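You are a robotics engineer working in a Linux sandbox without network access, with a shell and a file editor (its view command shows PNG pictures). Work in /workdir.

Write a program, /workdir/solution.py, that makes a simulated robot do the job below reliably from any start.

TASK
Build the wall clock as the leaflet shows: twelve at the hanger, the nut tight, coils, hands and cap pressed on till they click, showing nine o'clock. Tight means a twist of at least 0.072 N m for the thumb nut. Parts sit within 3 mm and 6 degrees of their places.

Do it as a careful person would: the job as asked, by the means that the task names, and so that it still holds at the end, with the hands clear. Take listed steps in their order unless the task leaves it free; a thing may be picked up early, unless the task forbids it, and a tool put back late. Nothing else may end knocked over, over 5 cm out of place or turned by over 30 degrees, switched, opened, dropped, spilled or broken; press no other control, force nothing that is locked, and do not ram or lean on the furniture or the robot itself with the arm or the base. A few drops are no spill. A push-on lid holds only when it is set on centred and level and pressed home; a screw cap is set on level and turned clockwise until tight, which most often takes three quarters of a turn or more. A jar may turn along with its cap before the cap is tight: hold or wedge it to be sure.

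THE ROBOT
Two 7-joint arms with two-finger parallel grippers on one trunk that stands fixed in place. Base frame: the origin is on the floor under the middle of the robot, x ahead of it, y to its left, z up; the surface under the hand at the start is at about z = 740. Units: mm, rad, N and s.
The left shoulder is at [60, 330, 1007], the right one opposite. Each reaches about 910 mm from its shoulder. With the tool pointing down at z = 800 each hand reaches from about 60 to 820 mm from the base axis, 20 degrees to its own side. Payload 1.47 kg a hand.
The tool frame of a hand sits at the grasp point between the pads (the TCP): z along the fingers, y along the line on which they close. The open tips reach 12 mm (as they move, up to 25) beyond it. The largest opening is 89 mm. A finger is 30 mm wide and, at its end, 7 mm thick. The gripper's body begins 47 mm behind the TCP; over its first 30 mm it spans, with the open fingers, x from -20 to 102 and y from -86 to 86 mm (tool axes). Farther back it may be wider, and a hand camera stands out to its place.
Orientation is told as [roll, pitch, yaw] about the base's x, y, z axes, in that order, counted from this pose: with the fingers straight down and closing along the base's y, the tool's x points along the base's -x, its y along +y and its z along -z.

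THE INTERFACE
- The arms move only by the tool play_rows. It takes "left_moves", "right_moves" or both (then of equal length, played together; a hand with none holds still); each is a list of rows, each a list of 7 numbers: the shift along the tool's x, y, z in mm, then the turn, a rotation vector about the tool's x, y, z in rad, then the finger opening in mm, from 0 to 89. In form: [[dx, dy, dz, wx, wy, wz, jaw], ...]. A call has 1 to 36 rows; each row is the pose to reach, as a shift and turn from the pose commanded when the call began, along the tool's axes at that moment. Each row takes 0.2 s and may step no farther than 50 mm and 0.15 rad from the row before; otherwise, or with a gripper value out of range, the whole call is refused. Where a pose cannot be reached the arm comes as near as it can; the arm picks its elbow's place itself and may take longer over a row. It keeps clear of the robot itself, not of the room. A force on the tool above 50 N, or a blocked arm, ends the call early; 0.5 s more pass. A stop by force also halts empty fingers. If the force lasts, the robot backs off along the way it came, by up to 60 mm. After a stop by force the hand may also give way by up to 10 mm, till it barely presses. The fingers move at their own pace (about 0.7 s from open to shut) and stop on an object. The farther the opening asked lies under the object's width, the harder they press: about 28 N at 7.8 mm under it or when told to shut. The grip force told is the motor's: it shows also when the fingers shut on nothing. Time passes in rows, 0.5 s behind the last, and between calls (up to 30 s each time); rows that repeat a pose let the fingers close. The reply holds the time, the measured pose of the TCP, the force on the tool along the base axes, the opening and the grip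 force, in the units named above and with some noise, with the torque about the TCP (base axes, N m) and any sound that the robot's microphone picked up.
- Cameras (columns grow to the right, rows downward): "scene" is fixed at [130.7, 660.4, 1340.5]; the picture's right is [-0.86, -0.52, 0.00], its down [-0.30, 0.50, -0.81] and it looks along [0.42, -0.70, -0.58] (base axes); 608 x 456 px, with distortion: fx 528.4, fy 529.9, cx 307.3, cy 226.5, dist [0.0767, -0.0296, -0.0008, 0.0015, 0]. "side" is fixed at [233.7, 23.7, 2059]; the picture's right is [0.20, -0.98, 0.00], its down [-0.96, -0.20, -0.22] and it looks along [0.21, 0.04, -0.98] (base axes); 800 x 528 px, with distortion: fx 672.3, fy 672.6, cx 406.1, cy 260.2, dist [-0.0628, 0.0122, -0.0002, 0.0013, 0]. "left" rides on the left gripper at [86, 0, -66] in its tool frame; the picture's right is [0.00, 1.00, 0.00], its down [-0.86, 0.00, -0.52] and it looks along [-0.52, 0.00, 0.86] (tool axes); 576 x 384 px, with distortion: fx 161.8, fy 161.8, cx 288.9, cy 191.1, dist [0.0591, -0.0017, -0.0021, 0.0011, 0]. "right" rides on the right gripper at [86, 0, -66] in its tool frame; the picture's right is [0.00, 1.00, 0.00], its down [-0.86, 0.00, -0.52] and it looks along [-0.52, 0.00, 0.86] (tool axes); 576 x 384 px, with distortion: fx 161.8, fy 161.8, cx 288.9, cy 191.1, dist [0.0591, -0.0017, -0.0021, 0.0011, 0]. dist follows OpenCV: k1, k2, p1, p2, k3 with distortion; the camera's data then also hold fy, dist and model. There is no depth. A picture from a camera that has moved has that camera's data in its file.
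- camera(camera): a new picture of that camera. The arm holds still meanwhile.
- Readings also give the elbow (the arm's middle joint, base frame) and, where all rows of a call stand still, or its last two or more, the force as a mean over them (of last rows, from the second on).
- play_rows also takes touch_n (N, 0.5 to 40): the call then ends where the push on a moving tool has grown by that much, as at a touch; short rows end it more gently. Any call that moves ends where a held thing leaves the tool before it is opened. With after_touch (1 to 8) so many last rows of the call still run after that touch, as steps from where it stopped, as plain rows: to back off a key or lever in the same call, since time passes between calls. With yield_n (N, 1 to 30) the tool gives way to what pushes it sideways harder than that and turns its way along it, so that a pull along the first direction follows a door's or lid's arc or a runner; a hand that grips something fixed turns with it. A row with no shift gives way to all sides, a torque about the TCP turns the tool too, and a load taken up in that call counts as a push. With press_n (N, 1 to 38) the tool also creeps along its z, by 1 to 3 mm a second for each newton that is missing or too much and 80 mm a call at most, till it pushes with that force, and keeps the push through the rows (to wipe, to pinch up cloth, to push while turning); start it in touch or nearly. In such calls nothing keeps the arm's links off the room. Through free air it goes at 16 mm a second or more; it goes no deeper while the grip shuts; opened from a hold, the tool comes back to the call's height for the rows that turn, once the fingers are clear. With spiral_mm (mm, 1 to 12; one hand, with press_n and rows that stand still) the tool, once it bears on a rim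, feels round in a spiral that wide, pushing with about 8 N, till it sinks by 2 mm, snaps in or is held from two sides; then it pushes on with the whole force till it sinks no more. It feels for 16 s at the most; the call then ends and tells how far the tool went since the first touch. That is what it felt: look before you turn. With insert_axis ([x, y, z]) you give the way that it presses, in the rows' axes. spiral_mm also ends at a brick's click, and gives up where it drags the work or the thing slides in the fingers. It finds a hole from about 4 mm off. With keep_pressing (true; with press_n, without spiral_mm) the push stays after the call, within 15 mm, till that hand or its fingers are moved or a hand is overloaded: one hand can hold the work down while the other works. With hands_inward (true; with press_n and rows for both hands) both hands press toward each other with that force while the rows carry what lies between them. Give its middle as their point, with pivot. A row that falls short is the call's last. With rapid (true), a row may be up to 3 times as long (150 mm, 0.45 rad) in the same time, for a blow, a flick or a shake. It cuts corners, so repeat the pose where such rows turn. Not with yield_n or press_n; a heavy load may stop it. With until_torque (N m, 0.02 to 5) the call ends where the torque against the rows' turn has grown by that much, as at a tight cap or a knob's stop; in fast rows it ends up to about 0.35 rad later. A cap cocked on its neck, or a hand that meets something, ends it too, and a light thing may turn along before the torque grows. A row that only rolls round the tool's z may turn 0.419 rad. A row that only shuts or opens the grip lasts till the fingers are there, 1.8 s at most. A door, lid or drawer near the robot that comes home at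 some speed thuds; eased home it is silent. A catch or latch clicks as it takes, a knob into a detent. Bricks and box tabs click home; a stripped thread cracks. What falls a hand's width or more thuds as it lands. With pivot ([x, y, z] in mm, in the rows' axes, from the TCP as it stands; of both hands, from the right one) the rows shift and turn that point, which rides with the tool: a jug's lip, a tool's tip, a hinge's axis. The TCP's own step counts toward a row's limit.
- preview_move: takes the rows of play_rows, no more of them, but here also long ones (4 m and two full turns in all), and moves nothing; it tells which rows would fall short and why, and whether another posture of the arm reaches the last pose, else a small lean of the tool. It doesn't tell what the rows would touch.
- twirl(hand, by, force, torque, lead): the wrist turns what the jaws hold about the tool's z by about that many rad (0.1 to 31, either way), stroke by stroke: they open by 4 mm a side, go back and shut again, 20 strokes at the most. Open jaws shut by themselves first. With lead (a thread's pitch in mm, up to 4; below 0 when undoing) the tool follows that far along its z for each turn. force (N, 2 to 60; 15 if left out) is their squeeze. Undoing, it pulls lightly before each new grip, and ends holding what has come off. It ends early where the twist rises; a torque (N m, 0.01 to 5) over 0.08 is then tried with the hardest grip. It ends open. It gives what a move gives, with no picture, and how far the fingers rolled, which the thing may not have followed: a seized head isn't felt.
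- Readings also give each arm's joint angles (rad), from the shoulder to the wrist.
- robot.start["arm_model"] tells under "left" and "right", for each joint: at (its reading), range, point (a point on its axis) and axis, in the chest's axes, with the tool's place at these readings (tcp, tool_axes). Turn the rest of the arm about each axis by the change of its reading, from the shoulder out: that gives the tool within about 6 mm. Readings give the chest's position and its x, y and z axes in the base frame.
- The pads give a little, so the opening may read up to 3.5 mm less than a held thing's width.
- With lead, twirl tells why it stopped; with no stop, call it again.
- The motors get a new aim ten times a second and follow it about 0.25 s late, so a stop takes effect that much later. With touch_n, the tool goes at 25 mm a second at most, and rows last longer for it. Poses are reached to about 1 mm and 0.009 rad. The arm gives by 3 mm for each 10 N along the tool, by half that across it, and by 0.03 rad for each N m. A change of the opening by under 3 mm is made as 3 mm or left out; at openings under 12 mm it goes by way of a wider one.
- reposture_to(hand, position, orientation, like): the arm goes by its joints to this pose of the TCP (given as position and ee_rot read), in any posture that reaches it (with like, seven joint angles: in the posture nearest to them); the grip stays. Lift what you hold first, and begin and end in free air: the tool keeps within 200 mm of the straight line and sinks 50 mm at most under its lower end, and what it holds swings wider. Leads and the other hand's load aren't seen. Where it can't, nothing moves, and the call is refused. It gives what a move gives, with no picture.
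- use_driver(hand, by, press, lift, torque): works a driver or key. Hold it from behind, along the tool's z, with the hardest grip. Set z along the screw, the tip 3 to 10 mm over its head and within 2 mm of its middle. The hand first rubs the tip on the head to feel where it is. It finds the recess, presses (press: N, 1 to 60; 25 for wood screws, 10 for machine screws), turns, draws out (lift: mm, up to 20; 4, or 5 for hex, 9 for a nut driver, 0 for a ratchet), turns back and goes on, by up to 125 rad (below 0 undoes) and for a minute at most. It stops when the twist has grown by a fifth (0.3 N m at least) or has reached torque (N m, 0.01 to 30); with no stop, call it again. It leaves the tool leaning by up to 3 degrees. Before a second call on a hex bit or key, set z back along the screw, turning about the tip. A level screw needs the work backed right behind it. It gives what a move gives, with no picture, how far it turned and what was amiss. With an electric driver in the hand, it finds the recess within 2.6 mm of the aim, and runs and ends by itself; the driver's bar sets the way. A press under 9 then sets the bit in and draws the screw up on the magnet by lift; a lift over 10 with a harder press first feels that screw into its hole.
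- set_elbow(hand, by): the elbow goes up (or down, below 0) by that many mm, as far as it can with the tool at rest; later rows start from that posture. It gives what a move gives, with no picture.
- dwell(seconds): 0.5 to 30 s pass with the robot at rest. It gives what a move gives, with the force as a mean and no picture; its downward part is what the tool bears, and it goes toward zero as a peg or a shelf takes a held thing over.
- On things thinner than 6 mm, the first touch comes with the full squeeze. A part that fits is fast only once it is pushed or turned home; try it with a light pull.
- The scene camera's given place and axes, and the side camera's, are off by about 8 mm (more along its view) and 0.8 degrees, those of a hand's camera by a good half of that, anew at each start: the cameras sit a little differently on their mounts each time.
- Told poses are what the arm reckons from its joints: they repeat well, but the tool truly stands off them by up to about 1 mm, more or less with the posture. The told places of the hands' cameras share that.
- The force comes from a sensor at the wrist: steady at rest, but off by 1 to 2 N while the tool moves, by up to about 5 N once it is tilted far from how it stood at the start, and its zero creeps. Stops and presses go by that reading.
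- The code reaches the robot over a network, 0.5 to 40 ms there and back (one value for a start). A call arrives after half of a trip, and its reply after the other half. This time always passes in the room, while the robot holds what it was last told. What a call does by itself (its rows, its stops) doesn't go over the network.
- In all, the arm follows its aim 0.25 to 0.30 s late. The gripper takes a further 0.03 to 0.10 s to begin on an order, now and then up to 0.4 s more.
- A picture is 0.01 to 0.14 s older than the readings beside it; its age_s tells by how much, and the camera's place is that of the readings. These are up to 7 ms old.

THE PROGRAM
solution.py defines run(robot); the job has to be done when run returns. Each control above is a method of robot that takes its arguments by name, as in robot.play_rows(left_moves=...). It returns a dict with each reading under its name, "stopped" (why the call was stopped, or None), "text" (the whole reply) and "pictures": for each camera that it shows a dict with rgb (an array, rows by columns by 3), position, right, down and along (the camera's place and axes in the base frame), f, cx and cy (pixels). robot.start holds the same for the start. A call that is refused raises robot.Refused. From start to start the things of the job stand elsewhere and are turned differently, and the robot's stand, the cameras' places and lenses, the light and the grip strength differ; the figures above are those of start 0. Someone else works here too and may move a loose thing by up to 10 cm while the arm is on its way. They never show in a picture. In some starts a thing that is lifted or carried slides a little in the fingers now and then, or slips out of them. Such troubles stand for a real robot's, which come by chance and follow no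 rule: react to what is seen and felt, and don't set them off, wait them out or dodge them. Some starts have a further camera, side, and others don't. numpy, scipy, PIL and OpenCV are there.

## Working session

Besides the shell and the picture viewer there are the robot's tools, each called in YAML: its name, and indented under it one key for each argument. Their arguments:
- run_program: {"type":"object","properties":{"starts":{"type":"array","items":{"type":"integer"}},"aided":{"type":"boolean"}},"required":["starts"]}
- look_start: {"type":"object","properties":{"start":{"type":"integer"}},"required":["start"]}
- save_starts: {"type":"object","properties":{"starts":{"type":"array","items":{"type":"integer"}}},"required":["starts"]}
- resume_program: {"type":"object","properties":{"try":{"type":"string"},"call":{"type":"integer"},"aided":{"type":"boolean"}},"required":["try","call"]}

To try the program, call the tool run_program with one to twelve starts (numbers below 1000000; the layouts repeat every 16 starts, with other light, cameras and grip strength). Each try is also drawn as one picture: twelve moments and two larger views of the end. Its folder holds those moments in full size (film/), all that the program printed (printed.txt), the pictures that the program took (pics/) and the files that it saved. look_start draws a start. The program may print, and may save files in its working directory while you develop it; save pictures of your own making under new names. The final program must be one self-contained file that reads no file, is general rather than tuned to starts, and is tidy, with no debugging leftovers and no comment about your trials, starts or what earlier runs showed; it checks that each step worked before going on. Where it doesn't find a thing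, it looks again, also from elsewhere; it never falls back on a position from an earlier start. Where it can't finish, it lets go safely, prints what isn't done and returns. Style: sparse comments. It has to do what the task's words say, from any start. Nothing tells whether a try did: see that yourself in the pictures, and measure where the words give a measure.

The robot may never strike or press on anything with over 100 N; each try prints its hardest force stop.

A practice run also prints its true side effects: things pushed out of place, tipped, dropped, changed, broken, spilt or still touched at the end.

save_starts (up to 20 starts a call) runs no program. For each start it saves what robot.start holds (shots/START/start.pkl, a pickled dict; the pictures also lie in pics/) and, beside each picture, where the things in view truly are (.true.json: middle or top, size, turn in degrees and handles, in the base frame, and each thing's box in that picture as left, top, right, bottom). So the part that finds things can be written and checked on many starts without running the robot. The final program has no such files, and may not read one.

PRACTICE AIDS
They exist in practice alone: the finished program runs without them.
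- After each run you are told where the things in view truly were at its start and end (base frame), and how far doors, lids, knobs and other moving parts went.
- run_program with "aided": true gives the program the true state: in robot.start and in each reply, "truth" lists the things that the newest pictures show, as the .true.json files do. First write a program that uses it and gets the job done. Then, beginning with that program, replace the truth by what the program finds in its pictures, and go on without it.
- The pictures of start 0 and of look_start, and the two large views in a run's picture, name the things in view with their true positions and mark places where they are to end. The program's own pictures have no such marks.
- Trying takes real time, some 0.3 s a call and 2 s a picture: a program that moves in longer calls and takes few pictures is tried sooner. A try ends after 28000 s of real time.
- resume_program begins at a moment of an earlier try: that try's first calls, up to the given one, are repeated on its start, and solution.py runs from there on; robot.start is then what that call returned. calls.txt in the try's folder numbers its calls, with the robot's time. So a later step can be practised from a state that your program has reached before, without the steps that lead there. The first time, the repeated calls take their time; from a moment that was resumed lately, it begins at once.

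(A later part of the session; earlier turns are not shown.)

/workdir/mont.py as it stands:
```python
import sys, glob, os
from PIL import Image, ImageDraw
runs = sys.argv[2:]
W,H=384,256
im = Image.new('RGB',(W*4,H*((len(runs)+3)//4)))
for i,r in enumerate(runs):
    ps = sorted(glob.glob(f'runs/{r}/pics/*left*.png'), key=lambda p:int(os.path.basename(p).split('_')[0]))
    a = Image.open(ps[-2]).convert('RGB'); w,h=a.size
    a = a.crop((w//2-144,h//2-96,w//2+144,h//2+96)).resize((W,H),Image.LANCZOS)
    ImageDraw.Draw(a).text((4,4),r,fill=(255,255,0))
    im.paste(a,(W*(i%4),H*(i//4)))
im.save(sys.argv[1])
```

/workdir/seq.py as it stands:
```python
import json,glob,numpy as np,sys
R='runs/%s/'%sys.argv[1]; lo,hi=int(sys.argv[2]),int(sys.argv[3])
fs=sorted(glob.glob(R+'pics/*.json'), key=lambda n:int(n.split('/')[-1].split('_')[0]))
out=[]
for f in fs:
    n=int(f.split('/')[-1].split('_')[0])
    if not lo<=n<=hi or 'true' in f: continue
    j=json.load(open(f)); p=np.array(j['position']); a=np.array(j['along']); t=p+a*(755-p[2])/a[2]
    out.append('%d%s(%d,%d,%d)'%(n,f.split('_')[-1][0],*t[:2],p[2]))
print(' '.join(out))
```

View /workdir/v/ends051.png

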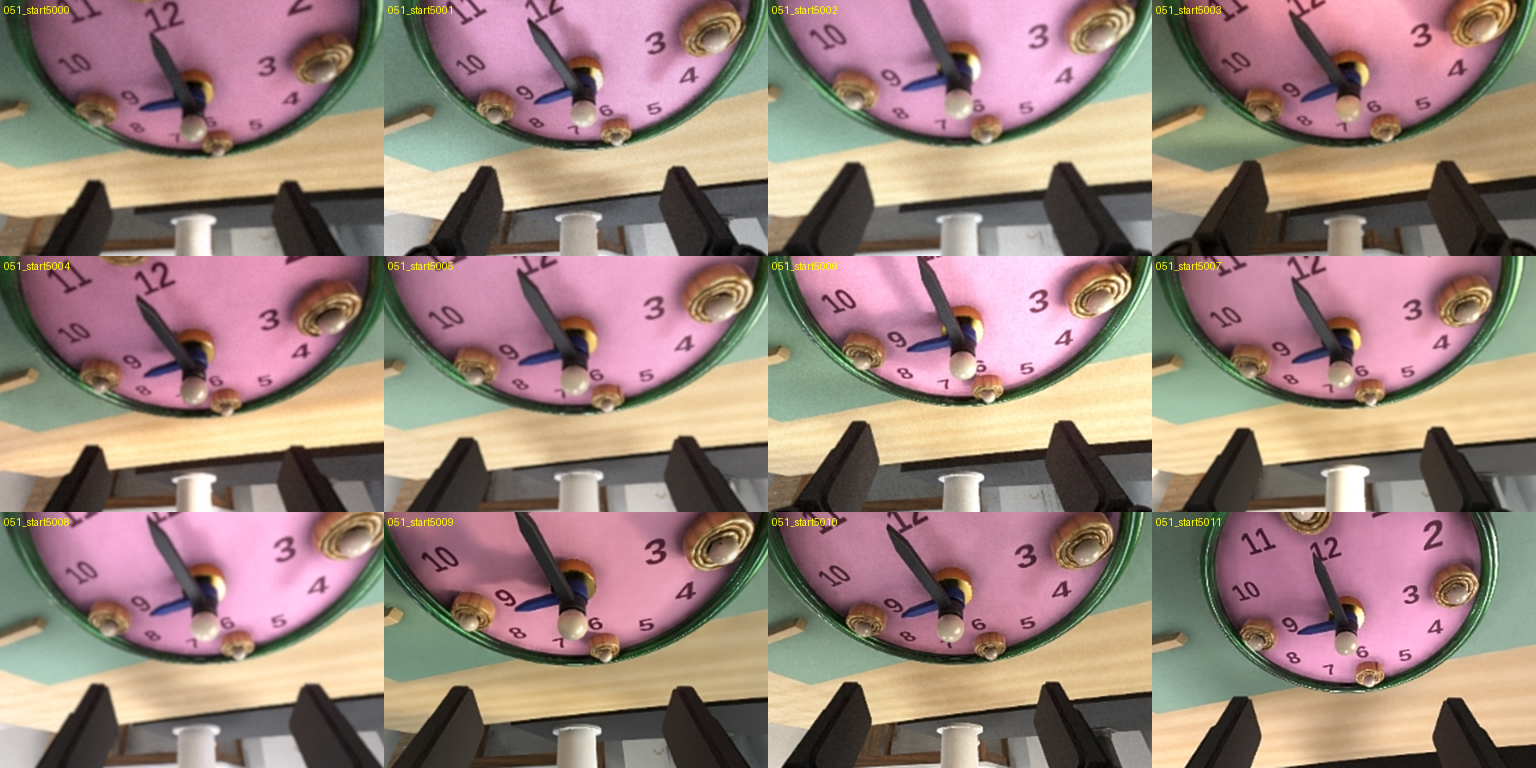

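View /workdir/runs/051_start5009/film.png

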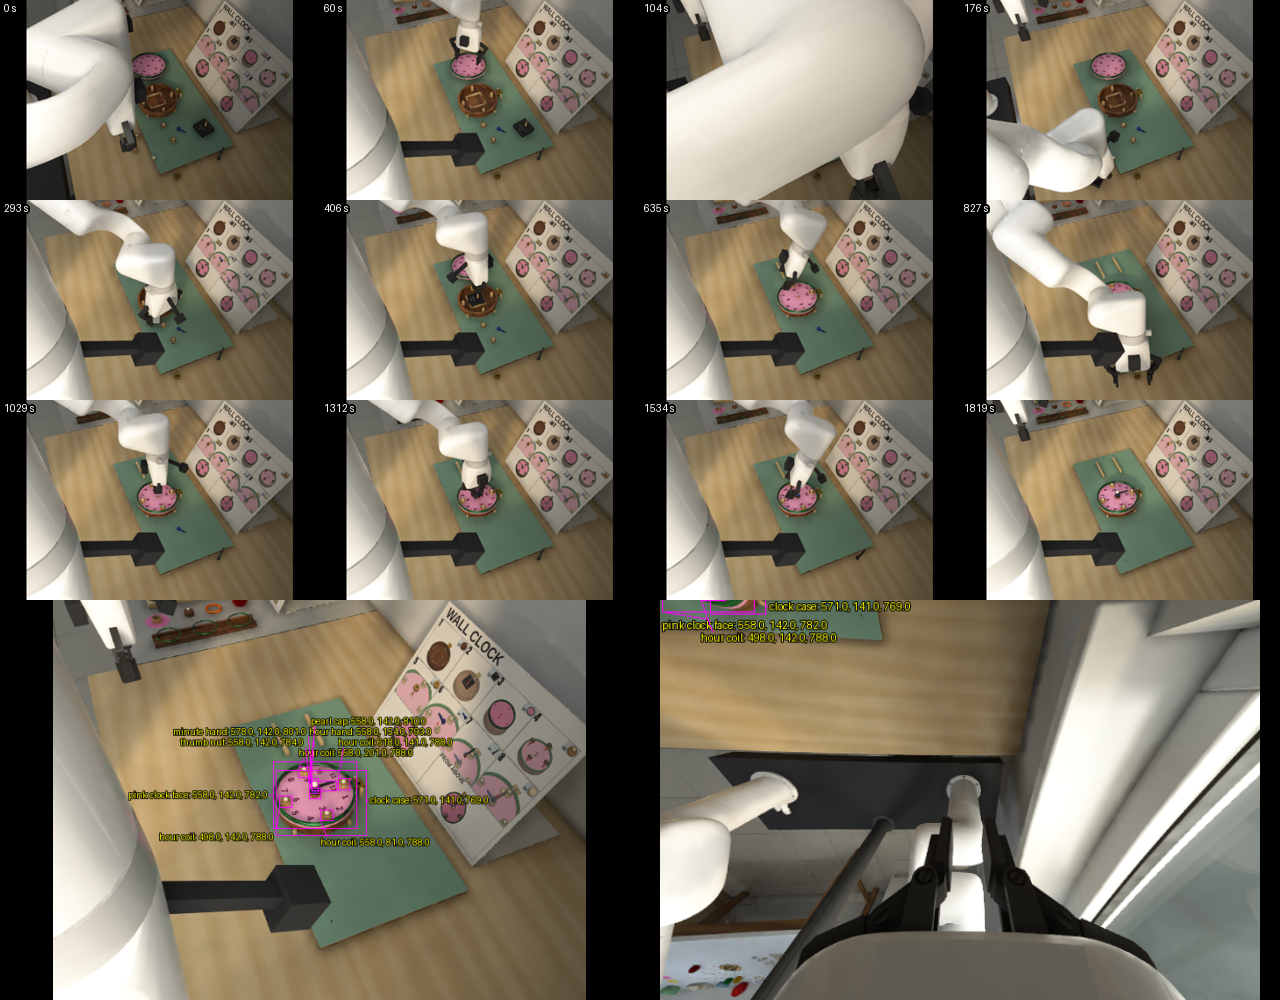

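run_program:
  starts: [5012,5013,5014,5015,6016,6017,6018,6019,6021,6022,6025,6027]

```text
start 5012: the program ran to its end; ended at 1866 s after 734 calls; force stops 0; side effects: none; picture: runs/052_start5012/film.png
truly, at the start (base frame, mm): clock movement middle [714.0, -14.0, 776.0], turned -5.0 degrees; pink clock face middle [593.0, 335.0, 768.0], turned -140.0 degrees; hour coil middle [420.0, -5.0, 748.0], turned -25.0 degrees; hour coil middle [409.0, -71.0, 748.0], turned -153.0 degrees; hour coil middle [543.0, 15.0, 760.0], turned -90.0 degrees; hour coil middle [543.0, -45.0, 760.0], turned -90.0 degrees; thumb nut middle [543.0, -105.0, 756.0], turned -90.0 degrees; hour hand middle [610.0, -22.0, 755.0], turned -98.0 degrees; minute hand middle [665.0, -101.0, 755.0], turned -43.0 degrees; pearl cap middle [523.0, -155.0, 746.0], turned 96.0 degrees; clock case middle [571.0, 140.0, 769.0], turned -90.0 degrees; green work board middle [593.0, 140.0, 757.0], turned -90.0 degrees
truly, at the end (base frame, mm): clock movement middle [549.0, 142.0, 785.0], turned -90.0 degrees; pink clock face middle [557.0, 142.0, 782.0], turned -90.0 degrees; hour coil middle [497.0, 142.0, 788.0], turned -159.0 degrees; hour coil middle [557.0, 81.0, 788.0], turned 157.0 degrees; hour coil middle [617.0, 141.0, 788.0], turned -69.0 degrees; hour coil middle [558.0, 201.0, 788.0], turned 44.0 degrees; thumb nut middle [557.0, 142.0, 784.0], turned -66.0 degrees; hour hand middle [556.0, 154.0, 793.0], turned -88.0 degrees; minute hand middle [577.0, 142.0, 801.0], turned -91.0 degrees; pearl cap middle [557.0, 142.0, 810.0], turned 49.0 degrees; clock case middle [570.0, 141.0, 769.0], turned -90.0 degrees
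Once more, as the face has slid in the fingers
Once more, as the nut slipped in the fingers
Once more, as the cap isn't felt where it was seen
The clock is built.

start 5013: the program ran to its end; ended at 1330 s after 514 calls; force stops 0; side effects: none; picture: runs/052_start5013/film.png
truly, at the start (base frame, mm): clock movement middle [760.0, -33.0, 776.0], turned 41.0 degrees; pink clock face middle [643.0, 335.0, 768.0], turned -140.0 degrees; hour coil middle [470.0, 106.0, 748.0], turned 8.0 degrees; hour coil middle [473.0, -34.0, 748.0], turned 92.0 degrees; hour coil middle [593.0, 15.0, 760.0], turned -90.0 degrees; hour coil middle [561.0, -37.0, 760.0], turned -33.0 degrees; thumb nut middle [593.0, -105.0, 756.0], turned -90.0 degrees; hour hand middle [660.0, -22.0, 755.0], turned -98.0 degrees; minute hand middle [660.0, -93.0, 755.0], turned 50.0 degrees; pearl cap middle [507.0, -99.0, 758.0], turned 28.0 degrees; clock case middle [621.0, 140.0, 769.0], turned -90.0 degrees; green work board middle [643.0, 140.0, 757.0], turned -90.0 degrees
truly, at the end (base frame, mm): clock movement middle [597.0, 141.0, 785.0], turned -90.0 degrees; pink clock face middle [605.0, 140.0, 782.0], turned -90.0 degrees; hour coil middle [606.0, 80.0, 788.0], turned -67.0 degrees; hour coil middle [666.0, 140.0, 788.0], turned 137.0 degrees; hour coil middle [606.0, 200.0, 788.0], turned 23.0 degrees; hour coil middle [546.0, 140.0, 788.0], turned 174.0 degrees; thumb nut middle [605.0, 141.0, 784.0], turned -76.0 degrees; hour hand middle [606.0, 153.0, 793.0], turned -91.0 degrees; minute hand middle [625.0, 141.0, 801.0], turned -90.0 degrees; pearl cap middle [605.0, 141.0, 810.0], turned 54.0 degrees
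The clock is built.

start 5014: the program ran to its end; ended at 1357 s after 509 calls; force stops 0; side effects: none; picture: runs/052_start5014/film.png
truly, at the start (base frame, mm): clock movement middle [717.0, -24.0, 776.0], turned 175.0 degrees; pink clock face middle [643.0, 335.0, 768.0], turned -140.0 degrees; hour coil middle [478.0, 85.0, 748.0], turned 75.0 degrees; hour coil middle [517.0, -16.0, 760.0], turned 160.0 degrees; hour coil middle [563.0, 20.0, 760.0], turned -180.0 degrees; hour coil middle [593.0, -45.0, 760.0], turned -90.0 degrees; thumb nut middle [593.0, -105.0, 756.0], turned -90.0 degrees; hour hand middle [660.0, -22.0, 755.0], turned -98.0 degrees; minute hand middle [636.0, -101.0, 755.0], turned -149.0 degrees; pearl cap middle [552.0, -164.0, 746.0], turned -73.0 degrees; clock case middle [621.0, 140.0, 769.0], turned -90.0 degrees; green work board middle [643.0, 140.0, 757.0], turned -90.0 degrees
truly, at the end (base frame, mm): clock movement middle [599.0, 142.0, 785.0], turned -91.0 degrees; pink clock face middle [607.0, 142.0, 782.0], turned -90.0 degrees; hour coil middle [547.0, 142.0, 788.0], turned -68.0 degrees; hour coil middle [667.0, 141.0, 788.0], turned -160.0 degrees; hour coil middle [607.0, 82.0, 788.0], turned 113.0 degrees; hour coil middle [608.0, 202.0, 788.0], turned 22.0 degrees; thumb nut middle [607.0, 142.0, 784.0], turned -111.0 degrees; hour hand middle [606.0, 154.0, 793.0], turned -89.0 degrees; minute hand middle [627.0, 141.0, 801.0], turned -92.0 degrees; pearl cap middle [607.0, 142.0, 810.0], turned 7.0 degrees
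The clock is built.

start 5015: the program ran to its end; ended at 2015 s after 805 calls; force stops 0; side effects: none; picture: runs/052_start5015/film.png
truly, at the start (base frame, mm): clock movement middle [765.0, 51.0, 776.0], turned 176.0 degrees; pink clock face middle [643.0, 335.0, 768.0], turned -140.0 degrees; hour coil middle [490.0, 94.0, 752.0], turned 118.0 degrees; hour coil middle [476.0, -33.0, 748.0], turned -98.0 degrees; hour coil middle [574.0, 31.0, 760.0], turned 173.0 degrees; hour coil middle [584.0, -11.0, 760.0], turned -67.0 degrees; thumb nut middle [584.0, -130.0, 756.0], turned 29.0 degrees; hour hand middle [632.0, -32.0, 755.0], turned -172.0 degrees; minute hand middle [642.0, -106.0, 755.0], turned -41.0 degrees; pearl cap middle [380.0, -70.0, 746.0], turned 10.0 degrees; clock case middle [621.0, 140.0, 769.0], turned -90.0 degrees; green work board middle [643.0, 140.0, 757.0], turned -90.0 degrees
truly, at the end (base frame, mm): clock movement middle [597.0, 140.0, 785.0], turned -90.0 degrees; pink clock face middle [605.0, 141.0, 782.0], turned -90.0 degrees; hour coil middle [606.0, 80.0, 788.0], turned -158.0 degrees; hour coil middle [666.0, 140.0, 788.0], turned -68.0 degrees; hour coil middle [546.0, 140.0, 788.0], turned -23.0 degrees; hour coil middle [606.0, 200.0, 788.0], turned 67.0 degrees; thumb nut middle [605.0, 140.0, 784.0], turned 29.0 degrees; hour hand middle [606.0, 153.0, 793.0], turned -92.0 degrees; minute hand middle [625.0, 141.0, 801.0], turned -90.0 degrees; pearl cap middle [605.0, 140.0, 810.0], turned 51.0 degrees
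Once more, as the face isn't where it was seen
Once more, as the face isn't where it was seen
Once more, as the movement slipped in the fingers
The clock is built.

start 6016: the program ran to its end; ended at 1426 s after 558 calls; force stops 0; side effects: none; picture: runs/052_start6016/film.png
truly, at the start (base frame, mm): clock movement middle [706.0, -112.0, 776.0], turned 91.0 degrees; pink clock face middle [593.0, 285.0, 768.0], turned -140.0 degrees; hour coil middle [438.0, 20.0, 748.0], turned -64.0 degrees; hour coil middle [426.0, -100.0, 747.0], turned -155.0 degrees; hour coil middle [543.0, -35.0, 760.0], turned -90.0 degrees; hour coil middle [543.0, -95.0, 760.0], turned -90.0 degrees; thumb nut middle [519.0, -138.0, 756.0], turned 101.0 degrees; hour hand middle [610.0, -72.0, 755.0], turned -98.0 degrees; minute hand middle [638.0, -193.0, 755.0], turned -141.0 degrees; pearl cap middle [361.0, -47.0, 746.0], turned -148.0 degrees; clock case middle [571.0, 90.0, 769.0], turned -90.0 degrees; green work board middle [593.0, 90.0, 757.0], turned -90.0 degrees
truly, at the end (base frame, mm): clock movement middle [548.0, 91.0, 785.0], turned -91.0 degrees; pink clock face middle [556.0, 90.0, 782.0], turned -90.0 degrees; hour coil middle [496.0, 91.0, 788.0], turned 113.0 degrees; hour coil middle [556.0, 30.0, 788.0], turned -98.0 degrees; hour coil middle [616.0, 90.0, 788.0], turned -67.0 degrees; hour coil middle [556.0, 150.0, 788.0], turned 45.0 degrees; thumb nut middle [556.0, 91.0, 784.0], turned 102.0 degrees; hour hand middle [555.0, 103.0, 793.0], turned -90.0 degrees; minute hand middle [576.0, 90.0, 801.0], turned -91.0 degrees; pearl cap middle [556.0, 91.0, 810.0], turned -141.0 degrees
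The clock is built.

start 6017: the program ran to its end; ended at 1480 s after 573 calls; force stops 0; side effects: none; picture: runs/052_start6017/film.png
truly, at the start (base frame, mm): clock movement middle [664.0, -41.0, 776.0], turned -80.0 degrees; pink clock face middle [593.0, 335.0, 768.0], turned -140.0 degrees; hour coil middle [431.0, 25.0, 748.0], turned 21.0 degrees; hour coil middle [407.0, -21.0, 748.0], turned -117.0 degrees; hour coil middle [535.0, 25.0, 760.0], turned -141.0 degrees; hour coil middle [543.0, -45.0, 760.0], turned -90.0 degrees; thumb nut middle [504.0, -164.0, 744.0], turned -23.0 degrees; hour hand middle [587.0, -19.0, 755.0], turned 127.0 degrees; minute hand middle [674.0, -149.0, 751.0], turned -51.0 degrees; pearl cap middle [455.0, -81.0, 758.0], turned 63.0 degrees; clock case middle [571.0, 140.0, 769.0], turned -90.0 degrees; green work board middle [593.0, 140.0, 757.0], turned -90.0 degrees
truly, at the end (base frame, mm): clock movement middle [548.0, 141.0, 785.0], turned -90.0 degrees; pink clock face middle [556.0, 141.0, 782.0], turned -91.0 degrees; hour coil middle [496.0, 141.0, 788.0], turned -176.0 degrees; hour coil middle [556.0, 81.0, 788.0], turned -159.0 degrees; hour coil middle [557.0, 201.0, 788.0], turned -8.0 degrees; hour coil middle [616.0, 140.0, 788.0], turned -45.0 degrees; thumb nut middle [556.0, 141.0, 784.0], turned 114.0 degrees; hour hand middle [557.0, 153.0, 793.0], turned -92.0 degrees; minute hand middle [576.0, 140.0, 801.0], turned -92.0 degrees; pearl cap middle [556.0, 141.0, 810.0], turned 94.0 degrees; clock case middle [569.0, 140.0, 769.0], turned -91.0 degrees
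Once more, as the nut slides over the thread, so it is upside down
The clock is built.

start 6018: the program ran to its end; ended at 1604 s after 611 calls; force stops 0; side effects: none; picture: runs/052_start6018/film.png
truly, at the start (base frame, mm): clock movement middle [707.0, -38.0, 776.0], turned 69.0 degrees; pink clock face middle [593.0, 285.0, 768.0], turned -140.0 degrees; hour coil middle [488.0, -35.0, 760.0], turned -90.0 degrees; hour coil middle [458.0, -90.0, 760.0], turned 149.0 degrees; hour coil middle [543.0, -35.0, 760.0], turned -90.0 degrees; hour coil middle [543.0, -95.0, 760.0], turned -90.0 degrees; thumb nut middle [543.0, -155.0, 756.0], turned -90.0 degrees; hour hand middle [669.0, -134.0, 755.0], turned 19.0 degrees; minute hand middle [587.0, -193.0, 754.0], turned -15.0 degrees; pearl cap middle [441.0, -169.0, 746.0], turned 109.0 degrees; clock case middle [571.0, 90.0, 769.0], turned -90.0 degrees; green work board middle [593.0, 90.0, 757.0], turned -90.0 degrees
truly, at the end (base frame, mm): clock movement middle [550.0, 92.0, 785.0], turned -91.0 degrees; pink clock face middle [558.0, 91.0, 782.0], turned -90.0 degrees; hour coil middle [558.0, 151.0, 788.0], turned 48.0 degrees; hour coil middle [618.0, 91.0, 788.0], turned -157.0 degrees; hour coil middle [498.0, 91.0, 788.0], turned 112.0 degrees; hour coil middle [558.0, 31.0, 788.0], turned -133.0 degrees; thumb nut middle [558.0, 91.0, 784.0], turned -88.0 degrees; hour hand middle [558.0, 104.0, 793.0], turned -91.0 degrees; minute hand middle [578.0, 91.0, 801.0], turned -91.0 degrees; pearl cap middle [558.0, 91.0, 810.0], turned -31.0 degrees
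The clock is built.

start 6019: the program ran to its end; ended at 1547 s after 587 calls; force stops 0; side effects: none; picture: runs/052_start6019/film.png
truly, at the start (base frame, mm): clock movement middle [817.0, 176.0, 776.0], turned -86.0 degrees; pink clock face middle [693.0, 335.0, 768.0], turned -140.0 degrees; hour coil middle [525.0, 58.0, 748.0], turned 79.0 degrees; hour coil middle [532.0, -9.0, 747.0], turned -73.0 degrees; hour coil middle [632.0, 11.0, 760.0], turned -135.0 degrees; hour coil middle [643.0, -45.0, 760.0], turned -90.0 degrees; thumb nut middle [643.0, -105.0, 756.0], turned -90.0 degrees; hour hand middle [697.0, -7.0, 755.0], turned -92.0 degrees; minute hand middle [741.0, -123.0, 755.0], turned -68.0 degrees; pearl cap middle [427.0, -25.0, 746.0], turned 21.0 degrees; clock case middle [671.0, 140.0, 769.0], turned -90.0 degrees; green work board middle [693.0, 140.0, 757.0], turned -90.0 degrees
truly, at the end (base frame, mm): clock movement middle [649.0, 141.0, 785.0], turned -91.0 degrees; pink clock face middle [658.0, 142.0, 782.0], turned -90.0 degrees; hour coil middle [598.0, 143.0, 788.0], turned -69.0 degrees; hour coil middle [657.0, 82.0, 788.0], turned 21.0 degrees; hour coil middle [718.0, 141.0, 788.0], turned -113.0 degrees; hour coil middle [659.0, 202.0, 788.0], turned 22.0 degrees; thumb nut middle [657.0, 141.0, 784.0], turned -141.0 degrees; hour hand middle [657.0, 154.0, 793.0], turned -90.0 degrees; minute hand middle [677.0, 141.0, 801.0], turned -91.0 degrees; pearl cap middle [657.0, 141.0, 810.0], turned 51.0 degrees
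The clock is built.

start 6021: the program ran to its end; ended at 1334 s after 499 calls; force stops 0; side effects: none; picture: runs/052_start6021/film.png
truly, at the start (base frame, mm): clock movement middle [760.0, -33.0, 776.0], turned 41.0 degrees; pink clock face middle [643.0, 335.0, 768.0], turned -140.0 degrees; hour coil middle [470.0, 106.0, 748.0], turned 8.0 degrees; hour coil middle [473.0, -34.0, 748.0], turned 92.0 degrees; hour coil middle [593.0, 15.0, 760.0], turned -90.0 degrees; hour coil middle [561.0, -37.0, 760.0], turned -33.0 degrees; thumb nut middle [593.0, -105.0, 756.0], turned -90.0 degrees; hour hand middle [660.0, -22.0, 755.0], turned -98.0 degrees; minute hand middle [660.0, -93.0, 755.0], turned 50.0 degrees; pearl cap middle [507.0, -99.0, 758.0], turned 28.0 degrees; clock case middle [621.0, 140.0, 769.0], turned -90.0 degrees; green work board middle [643.0, 140.0, 757.0], turned -90.0 degrees
truly, at the end (base frame, mm): clock movement middle [599.0, 141.0, 785.0], turned -91.0 degrees; pink clock face middle [607.0, 142.0, 782.0], turned -90.0 degrees; hour coil middle [607.0, 81.0, 788.0], turned -57.0 degrees; hour coil middle [547.0, 141.0, 788.0], turned -43.0 degrees; hour coil middle [667.0, 141.0, 788.0], turned -76.0 degrees; hour coil middle [607.0, 201.0, 788.0], turned 85.0 degrees; thumb nut middle [607.0, 141.0, 784.0], turned -72.0 degrees; hour hand middle [607.0, 153.0, 793.0], turned -88.0 degrees; minute hand middle [627.0, 141.0, 801.0], turned -90.0 degrees; pearl cap middle [607.0, 141.0, 810.0], turned 54.0 degrees
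The clock is built.

start 6022: the program ran to its end; ended at 1356 s after 516 calls; force stops 0; side effects: none; picture: runs/052_start6022/film.png
truly, at the start (base frame, mm): clock movement middle [717.0, -24.0, 776.0], turned 175.0 degrees; pink clock face middle [643.0, 335.0, 768.0], turned -140.0 degrees; hour coil middle [478.0, 85.0, 748.0], turned 75.0 degrees; hour coil middle [517.0, -16.0, 760.0], turned 160.0 degrees; hour coil middle [563.0, 20.0, 760.0], turned -180.0 degrees; hour coil middle [593.0, -45.0, 760.0], turned -90.0 degrees; thumb nut middle [593.0, -105.0, 756.0], turned -90.0 degrees; hour hand middle [660.0, -22.0, 755.0], turned -98.0 degrees; minute hand middle [636.0, -101.0, 755.0], turned -149.0 degrees; pearl cap middle [552.0, -164.0, 746.0], turned -73.0 degrees; clock case middle [621.0, 140.0, 769.0], turned -90.0 degrees; green work board middle [643.0, 140.0, 757.0], turned -90.0 degrees
truly, at the end (base frame, mm): clock movement middle [599.0, 141.0, 785.0], turned -90.0 degrees; pink clock face middle [607.0, 141.0, 782.0], turned -90.0 degrees; hour coil middle [607.0, 201.0, 788.0], turned -159.0 degrees; hour coil middle [667.0, 140.0, 788.0], turned -161.0 degrees; hour coil middle [547.0, 141.0, 788.0], turned 21.0 degrees; hour coil middle [607.0, 81.0, 788.0], turned -147.0 degrees; thumb nut middle [607.0, 141.0, 784.0], turned -118.0 degrees; hour hand middle [607.0, 153.0, 793.0], turned -90.0 degrees; minute hand middle [627.0, 140.0, 801.0], turned -90.0 degrees; pearl cap middle [607.0, 141.0, 810.0], turned 8.0 degrees
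The clock is built.

start 6025: the program ran to its end; ended at 1492 s after 589 calls; force stops 0; side effects: none; picture: runs/052_start6025/film.png
truly, at the start (base frame, mm): clock movement middle [680.0, -79.0, 776.0], turned 113.0 degrees; pink clock face middle [593.0, 285.0, 768.0], turned -140.0 degrees; hour coil middle [436.0, -15.0, 748.0], turned -81.0 degrees; hour coil middle [390.0, -83.0, 748.0], turned -65.0 degrees; hour coil middle [506.0, -17.0, 760.0], turned -4.0 degrees; hour coil middle [543.0, -95.0, 760.0], turned -90.0 degrees; thumb nut middle [523.0, -160.0, 756.0], turned 123.0 degrees; hour hand middle [610.0, -72.0, 755.0], turned -98.0 degrees; minute hand middle [633.0, -153.0, 755.0], turned -84.0 degrees; pearl cap middle [331.0, -87.0, 746.0], turned -83.0 degrees; clock case middle [571.0, 90.0, 769.0], turned -90.0 degrees; green work board middle [593.0, 90.0, 757.0], turned -90.0 degrees
truly, at the end (base frame, mm): clock movement middle [548.0, 91.0, 785.0], turned -91.0 degrees; pink clock face middle [556.0, 91.0, 782.0], turned -90.0 degrees; hour coil middle [556.0, 31.0, 788.0], turned -158.0 degrees; hour coil middle [497.0, 91.0, 788.0], turned 157.0 degrees; hour coil middle [557.0, 151.0, 788.0], turned 127.0 degrees; hour coil middle [617.0, 90.0, 788.0], turned 0.0 degrees; thumb nut middle [556.0, 91.0, 784.0], turned 124.0 degrees; hour hand middle [557.0, 104.0, 793.0], turned -92.0 degrees; minute hand middle [576.0, 91.0, 801.0], turned -90.0 degrees; pearl cap middle [556.0, 91.0, 810.0], turned -56.0 degrees
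Once more, as the face isn't where it was seen
Once more, as the coil slipped in the fingers
The clock is built.

start 6027: the program ran to its end; ended at 1632 s after 640 calls; force stops 0; side effects: none; picture: runs/052_start6027/film.png
truly, at the start (base frame, mm): clock movement middle [754.0, -119.0, 776.0], turned 29.0 degrees; pink clock face middle [643.0, 235.0, 768.0], turned -140.0 degrees; hour coil middle [473.0, -2.0, 748.0], turned -100.0 degrees; hour coil middle [541.0, -106.0, 760.0], turned -50.0 degrees; hour coil middle [593.0, -85.0, 760.0], turned -90.0 degrees; hour coil middle [593.0, -145.0, 760.0], turned -90.0 degrees; thumb nut middle [561.0, -216.0, 756.0], turned 151.0 degrees; hour hand middle [655.0, -127.0, 755.0], turned 68.0 degrees; minute hand middle [617.0, -190.0, 755.0], turned 110.0 degrees; pearl cap middle [470.0, -195.0, 746.0], turned 88.0 degrees; clock case middle [621.0, 40.0, 769.0], turned -90.0 degrees; green work board middle [643.0, 40.0, 757.0], turned -90.0 degrees
truly, at the end (base frame, mm): clock movement middle [598.0, 40.0, 785.0], turned -90.0 degrees; pink clock face middle [606.0, 41.0, 782.0], turned -90.0 degrees; hour coil middle [606.0, 100.0, 788.0], turned 29.0 degrees; hour coil middle [606.0, -20.0, 788.0], turned -93.0 degrees; hour coil middle [666.0, 40.0, 788.0], turned -45.0 degrees; hour coil middle [546.0, 40.0, 788.0], turned 157.0 degrees; thumb nut middle [606.0, 40.0, 784.0], turned 61.0 degrees; hour hand middle [606.0, 53.0, 793.0], turned -90.0 degrees; minute hand middle [626.0, 40.0, 801.0], turned -91.0 degrees; pearl cap middle [606.0, 40.0, 810.0], turned 112.0 degrees
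The clock is built.
```

```bash
cd /workdir && python3 mont.py v/ends052.png $(ls runs | grep '^052_'); md5sum solution.py runs/051_start5000/solution.py runs/052_start6027/solution.py; cat runs/05[12]_*/printed.txt | sort | uniq -c | sort -rn; echo; grep -l 'Once more' runs/05[12]_*/printed.txt | wc -l; grep -lE 'slipped|has slid' runs/05[12]_*/printed.txt
```

```text
c49b360bf6869ff0a7d03afa4b4ff996  solution.py
c49b360bf6869ff0a7d03afa4b4ff996  runs/051_start5000/solution.py
c49b360bf6869ff0a7d03afa4b4ff996  runs/052_start6027/solution.py
     24 The clock is built.
      4 Once more, as the movement slipped in the fingers
      3 Once more, as the face isn't where it was seen
      2 Once more, as the nut slipped in the fingers
      2 Once more, as the nut slides over the thread, so it is upside down
      2 Once more, as the grip missed the minute hand
      1 Once more, as the minute hand slipped in the fingers
      1 Once more, as the face has slid in the fingers
      1 Once more, as the coil slipped in the fingers
      1 Once more, as the cap isn't felt where it was seen

7
runs/051_start5001/printed.txt
runs/051_start5007/printed.txt
runs/051_start5009/printed.txt
runs/052_start5012/printed.txt
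runs/052_start5015/printed.txt
runs/052_start6025/printed.txt
```

View /workdir/v/ends052.png

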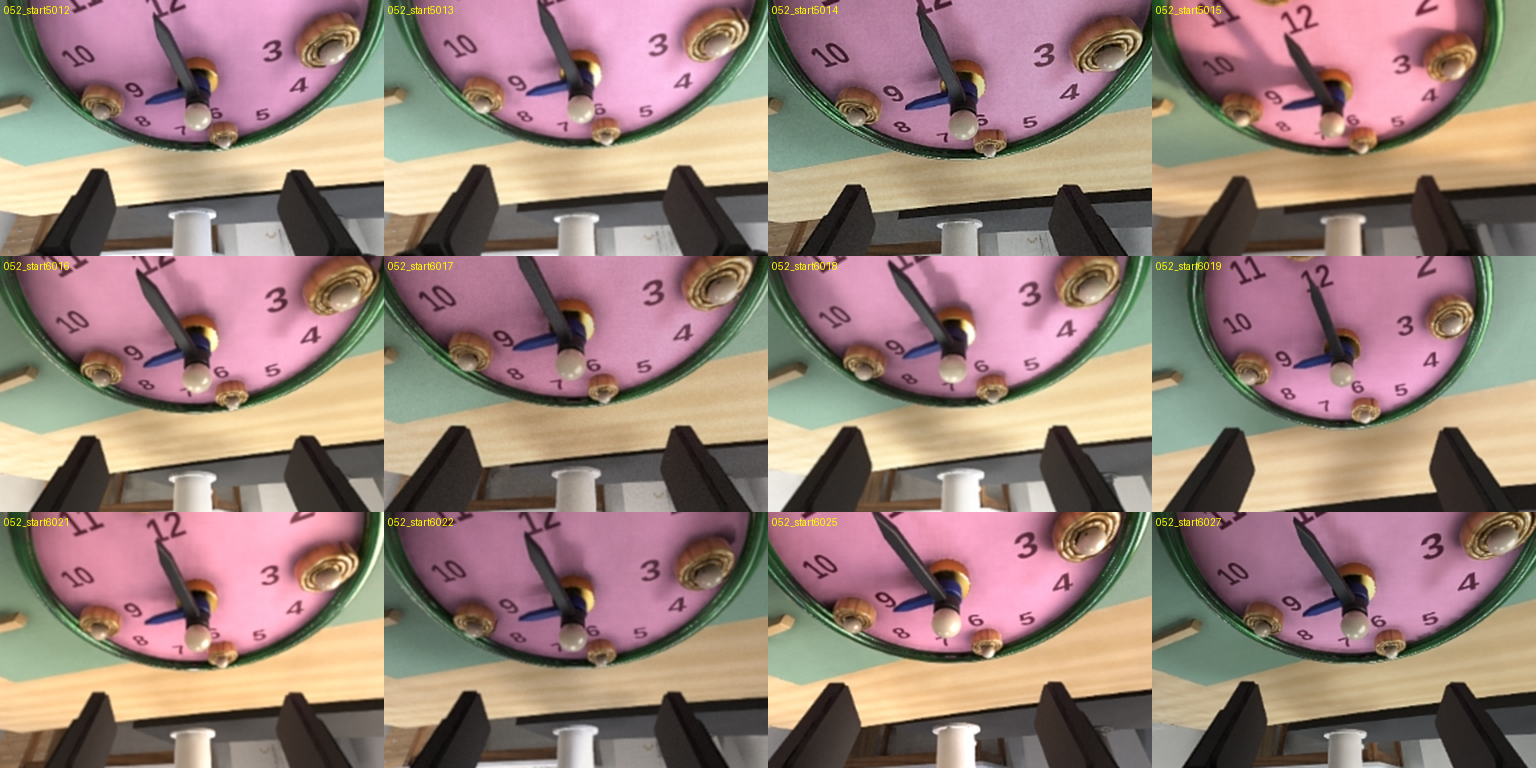

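View /workdir/runs/052_start5015/film.png

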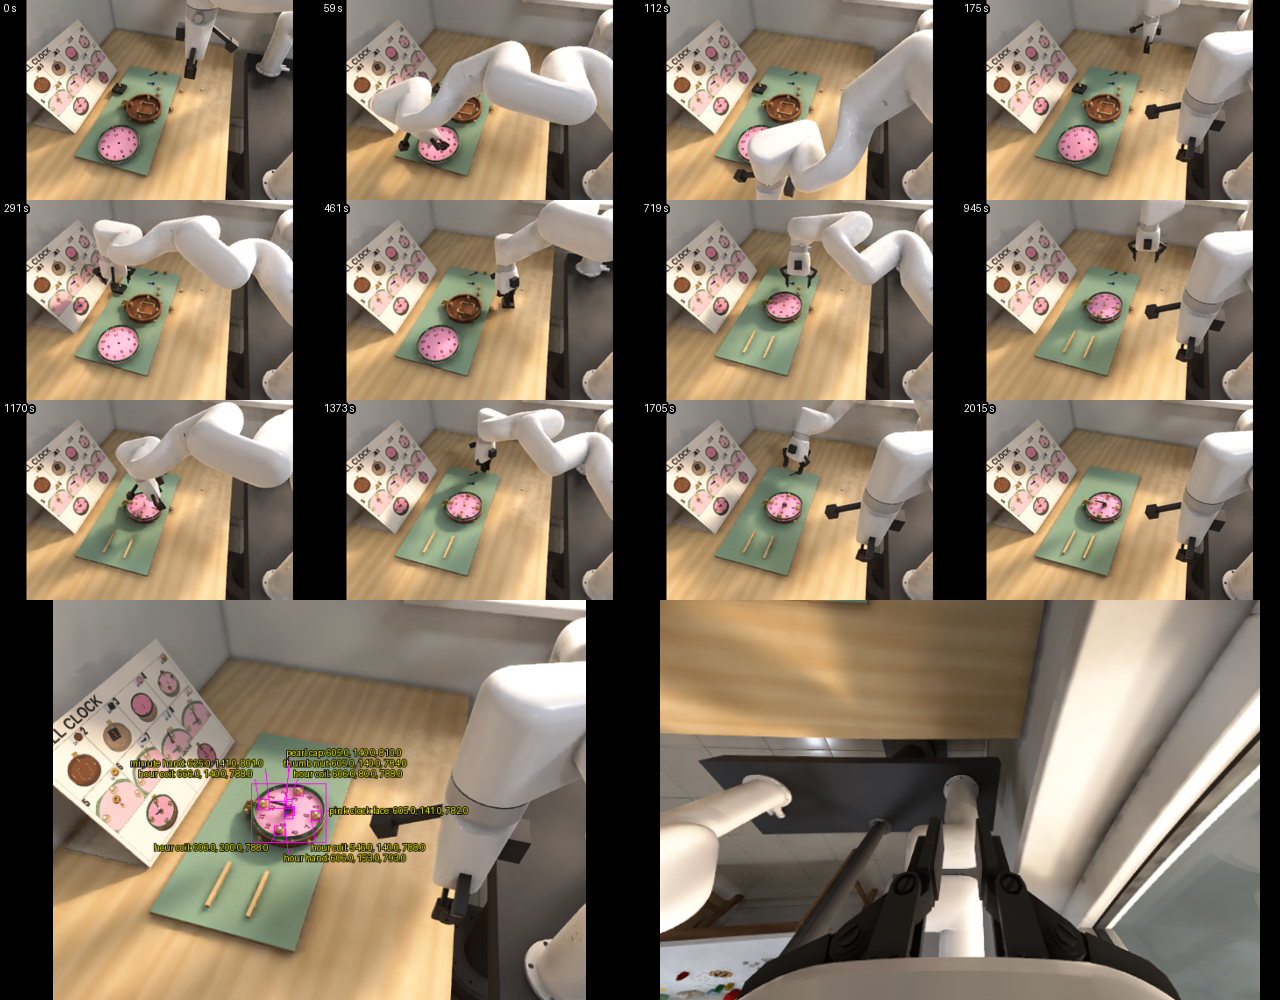

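```bash
cd /workdir && python3 seq.py 052_start5015 1 75 | head -60; python3 seq.py 052_start6025 1 60 | head -40; sed -n 1,200p p6_read.py | grep -n 'def ' ; grep -n 'def find_dial' -A32 p5_find.py
```

```text
5l(630,259,1078) 8l(631,19,1079) 16r(500,-299,897) 18r(500,-299,897) 25l(499,519,895) 27l(499,519,895) 31l(657,361,838) 33l(618,359,838) 36l(619,320,838) 38l(658,322,838) 41l(631,258,1079) 43l(632,19,1079) 49l(631,260,1079) 51l(630,19,1079) 60r(500,-302,896) 62r(500,-302,896) 69l(499,516,896) 71l(499,516,896) 75l(631,331,846)
5l(632,257,1079) 8l(632,18,1079) 16r(500,-337,896) 18r(500,-337,896) 24l(502,481,896) 27l(501,481,896) 31l(597,287,865) 33l(590,286,864) 36l(591,295,865) 38l(597,294,864) 41l(632,258,1079) 43l(631,18,1079) 49l(632,258,1080) 51l(632,18,1080) 59r(500,-346,896)
3:def rough_face(centre, views):
16:    def misses(pose):
27:def read_overview(bench, views, ignored=()):
60:def rough_movement(place):
64:def grey_lump(bench, plan, views, near):
82:def blockers(bench):
90:def read_survey(bench, views):
96:def update_spots(bench, views, kind, place):
105:def identify(bench, kind, place, views, sweep):
114:def find_dial(face, views):
127:def hinge(body, point, axis):
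131:def held_as_seen(body, view):
150:def on_post(kind, seat, views, clock):
160:def topped(nut, top):
```

```bash
cd /workdir && cat q1.py | head -50; cat seq.py; grep -n 'def read_overview' -A48 p6_read.py
```

```text
import pickle, glob, sys, importlib
from clean import *
from tools import montage
np.set_printoptions(precision=2, suppress=True, linewidth=200)
def state(path):
    st = pickle.load(open(path, 'rb')); b = st['bench']; bench = Bench()
    def mk(x):
        if x is None: return None
        body = Body(x[0], x[1], x[2]); body.solids = body.solids + [mk(s) for s in x[3]]; return body
    bench.board, bench.case, bench.face, bench.movement = (mk(b[k]) for k in ('board', 'case', 'face', 'movement'))
    bench.face_on, bench.movement_in = b['face_on'], b['movement_in']
    for p, _, unlike in b['spots']:
        s = Spot(p); s.unlike = unlike; bench.spots.append(s)
    return bench, st['mounts']
def view(path, mounts):
    c = pickle.load(open(path, 'rb')); side = list(c['pictures'])[0]
    axes = Rotation.from_euler('xyz', c[side + '_ee_rot']).as_matrix() @ DOWN
    v = View(c['pictures'][side], np.array(c[side + '_position']), axes, c[side + '_gripper_width'], mounts[side]); v.c = c
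    return v
def crop(v, centre, bodies=(), half=45, s=4, others=()):
    u = v.project(centre).astype(int); im = cv2.copyMakeBorder(v.rgb, 200, 200, 200, 200, 0)
    im = im[u[1] + 200 - half:u[1] + 200 + half, u[0] + 200 - half:u[0] + 200 + half]
    im = cv2.resize(np.uint8(im), None, fx=s, fy=s, interpolation=cv2.INTER_CUBIC)[:, :, ::-1].copy()
    for b in bodies:
        for p in v.project(seen_edges(b, v, others)[0]):
            q = ((p - u + half + .5) * s).astype(int); cv2.circle(im, tuple(map(int, q)), 1, (0, 255, 255), -1)
    return im
import json,glob,numpy as np,sys
R='runs/%s/'%sys.argv[1]; lo,hi=int(sys.argv[2]),int(sys.argv[3])
fs=sorted(glob.glob(R+'pics/*.json'), key=lambda n:int(n.split('/')[-1].split('_')[0]))
out=[]
for f in fs:
    n=int(f.split('/')[-1].split('_')[0])
    if not lo<=n<=hi or 'true' in f: continue
    j=json.load(open(f)); p=np.array(j['position']); a=np.array(j['along']); t=p+a*(755-p[2])/a[2]
    out.append('%d%s(%d,%d,%d)'%(n,f.split('_')[-1][0],*t[:2],p[2]))
print(' '.join(out))
27:def read_overview(bench, views, ignored=()):
28-    """Finds the board, the case, the face and the movement; tells whether the first three are in sight."""
29-    plan = Plan(vec(0, 0, 0), 0, (280, 960), (-420, 580), 3.0, lambda points: BOARD_TOP)
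30-    image, valid = plan.blend(views)
31-    tone = tones(image)
32-    _, warm, green = np.moveaxis(tone - np.median(tone[valid], 0), -1, 0)
33-    cells = plan.largest(valid & (green - warm / 2 > 0.2) & (green > 0.05), 15)
34-    if len(cells) * plan.cell ** 2 < 0.5 * 280 * 560:
35-        return False
36-    centre, sides, angle = cv2.minAreaRect(np.float32(cells[:, :2]))
37-    board = Body("board", vec(*centre, BOARD_TOP), spin(UP * wrap(rad(angle + 90 * (sides[0] > sides[1])), math.pi)))
38-    bench.board = fit(slide(board, views, grid(12, 2)), views, freedom=FLAT)
39-    local = (plan.points - board.p) @ board.axes
40-    near = valid & (np.abs(local[..., 0] + 70) < 245) & (np.abs(local[..., 1]) < 420)
41-    pink = plan.largest(near & (green < -0.17))
42-    if len(pink) * plan.cell ** 2 < 6000:
43-        return False
44-    face = rough_face(pink.mean(0) + 15 * UP, views)
45-    if bench.face_on:
46-        bench.face.p[:2] = bench.case.p[:2] = face.p[:2]
47-        return True
48-    bench.face = face
49-    if not bench.case or apart(bench.face.p, board.world(CASE_PLACE)) > 165:
50-        cases = [Body("case", board.world(CASE_PLACE), spin(UP * rad(yaw))) for yaw in range(0, 360, 6)]
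51-        bench.case = fit(best_of(slide(case, views, grid(14, 2)) for case in cases), views, freedom=FLAT)
52-    for place in ignored:
53-        near &= apart(plan.points, place) > 45
54-    lump = () if bench.movement_in else grey_lump(bench, plan, views, near)
55-    if len(lump):
56-        bench.movement = rough_movement(lump.mean(0))
57-    return True
58-
59-
60-def rough_movement(place):
61-    return Body("movement", place, solids=[Tube(45, 0, 56)])
62-
63-
64-def grey_lump(bench, plan, views, near):
65-    """The movement is black but glossy, so it is told by being darker or of another hue than all it may lie on."""
66-    points, total, count = plan.points, 0, 1e-9
67-    on_board, from_face = bench.board.distance(points - UP) < 0, apart(points, bench.face.p)
68-    surfaces = on_board, near & ~on_board, apart(points, bench.case.p) < 75, from_face < 75
69-    for view in views:
70-        image, weight = plan.redraw(view)
71-        tone, shown = tones(image), (weight > 0) & (image.max(-1) < math.log(260))
72-        usual = [np.median(tone[surface & shown], 0) for surface in surfaces if shown[surface].any()]
73-        usual = vec(*usual).reshape(-1, 3)
74-        hue = np.linalg.norm((tone[..., None, 1:] - usual[:, 1:]) * (1, 1.6), axis=-1)
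75-        odd = (hue + 0.3 * np.maximum(usual[:, 0] - tone[..., :1] - 0.4, 0)).min(-1, initial=0.35)
```

```bash
cd /workdir && sed -n 1,26p p6_read.py; sed -n 114,126p p6_read.py; cat > q10.py <<'E'
import sys, glob
from PIL import Image, ImageDraw
def sheet(out, items, cols=4, W=384, H=256):
    im = Image.new('RGB',(W*cols,H*((len(items)+cols-1)//cols)))
    for i,(r,n) in enumerate(items):
        p=[f for f in glob.glob(f'runs/{r}/pics/*.png') if int(f.split('/')[-1].split('_')[0])==n][0]
        a=Image.open(p).convert('RGB').resize((W,H),Image.LANCZOS); ImageDraw.Draw(a).text((4,4),f'{r} {n}',fill=(255,255,0))
        im.paste(a,(W*(i%cols),H*(i//cols)))
    im.save(out)
if __name__=='__main__':
    sheet('v/face_conf.png',[('052_start5015',n) for n in (5,8,25,27,31,33,36,38)]+[('052_start6025',n) for n in (31,33,36,38)])
E
python3 q10.py; python3 seq.py 052_start5015 75 130; python3 seq.py 052_start6025 59 100
```

```text
def rough_face(centre, views):
    """Where the face lies, flat or aslant, by the outline of its pink plate within the rim."""
    eyes, rays = np.zeros((2, 0, 3))
    for view in views:
        green = cv2.GaussianBlur(tones(np.log(view.rgb + 12))[..., 2], (0, 0), 0.8)
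        disc = centre + grid(70, 7)
        pink = np.percentile(sample(green, view.project(disc)), 20)
        patch = patch_at(np.uint8(green < pink + 0.14), view, disc)
        for contour in cv2.findContours(np.uint8(patch), cv2.RETR_EXTERNAL, cv2.CHAIN_APPROX_NONE)[0]:
            pixels = contour[sample(cv2.erode(view.open, np.ones((9, 9))), contour[:, 0]) > 0, 0]
            if len(pixels) and pink < -0.1:
                eyes, rays = np.vstack([eyes, [view.place] * len(pixels)]), np.vstack([rays, view.rays(pixels)])

    def misses(pose):
        axes = spin(vec(*pose[3:], 0) / 70)
        starts, ways = (eyes - pose[:3]) @ axes, rays @ axes
        return np.max([apart(starts + ways * (z - starts[:, 2:]) / ways[:, 2:], 0) for z in (4, 12)], 0) - 74

    pose = vec(*centre, 0, 0)
    for scale in (8, 3, 1) if len(rays) else ():
        pose = least_squares(misses, pose, loss="cauchy", f_scale=scale).x
    return Body("face", pose[:3], spin(vec(*pose[3:], 0) / 70))


def find_dial(face, views):
    """The face's pose by its holes, with twelve at the gold mark on its rim."""
    rough = rough_face(face.p, views)
    angles = np.radians(np.arange(360))
    ring = rough.world(vec(*[radius * heading(angle) + 12.5 * UP for angle in angles for radius in (73.5, 75.5)]))
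    warmth = np.ma.array([tones(np.log(view.colours(ring) + 12))[:, 1] for view in views],
                         mask=[~view.sees(ring) for view in views])
    warmth = np.ma.median(warmth, 0).filled(-1).reshape(-1, 2).min(1)
    twelve = angles[ndimage.uniform_filter1d(warmth, 5, mode="wrap").argmax()]
    guesses = [Body("dial", rough.p, rough.axes @ spin(UP * (twelve + rad(turn)))) for turn in range(-4, 5)]
    return fit(best_of(slide(dial, views, grid(4, 0.8, (-2, 0, 2))) for dial in guesses), views, (2, 1.5, 1, 0.8))


75l(631,331,846) 77l(647,330,847) 80l(647,346,846) 82l(631,346,846) 85l(631,259,1078) 87l(630,18,1079) 92l(630,257,1079) 94l(630,18,1078) 101r(500,-295,896) 103r(500,-295,897) 109l(499,523,895) 112l(499,523,895) 115l(638,330,850) 118l(648,329,850) 120l(648,340,851) 122l(639,340,852) 125l(607,116,951) 127l(396,6,951) 129l(396,-192,951)
59r(500,-346,896) 62r(500,-346,896) 68l(501,472,896) 71l(501,472,896) 75l(590,290,853) 77l(597,289,854) 80l(596,282,854) 82l(590,282,854) 86l(558,69,952) 88l(347,-39,951) 91l(347,-240,951) 93l(602,-45,952) 98r(426,-119,951)
```

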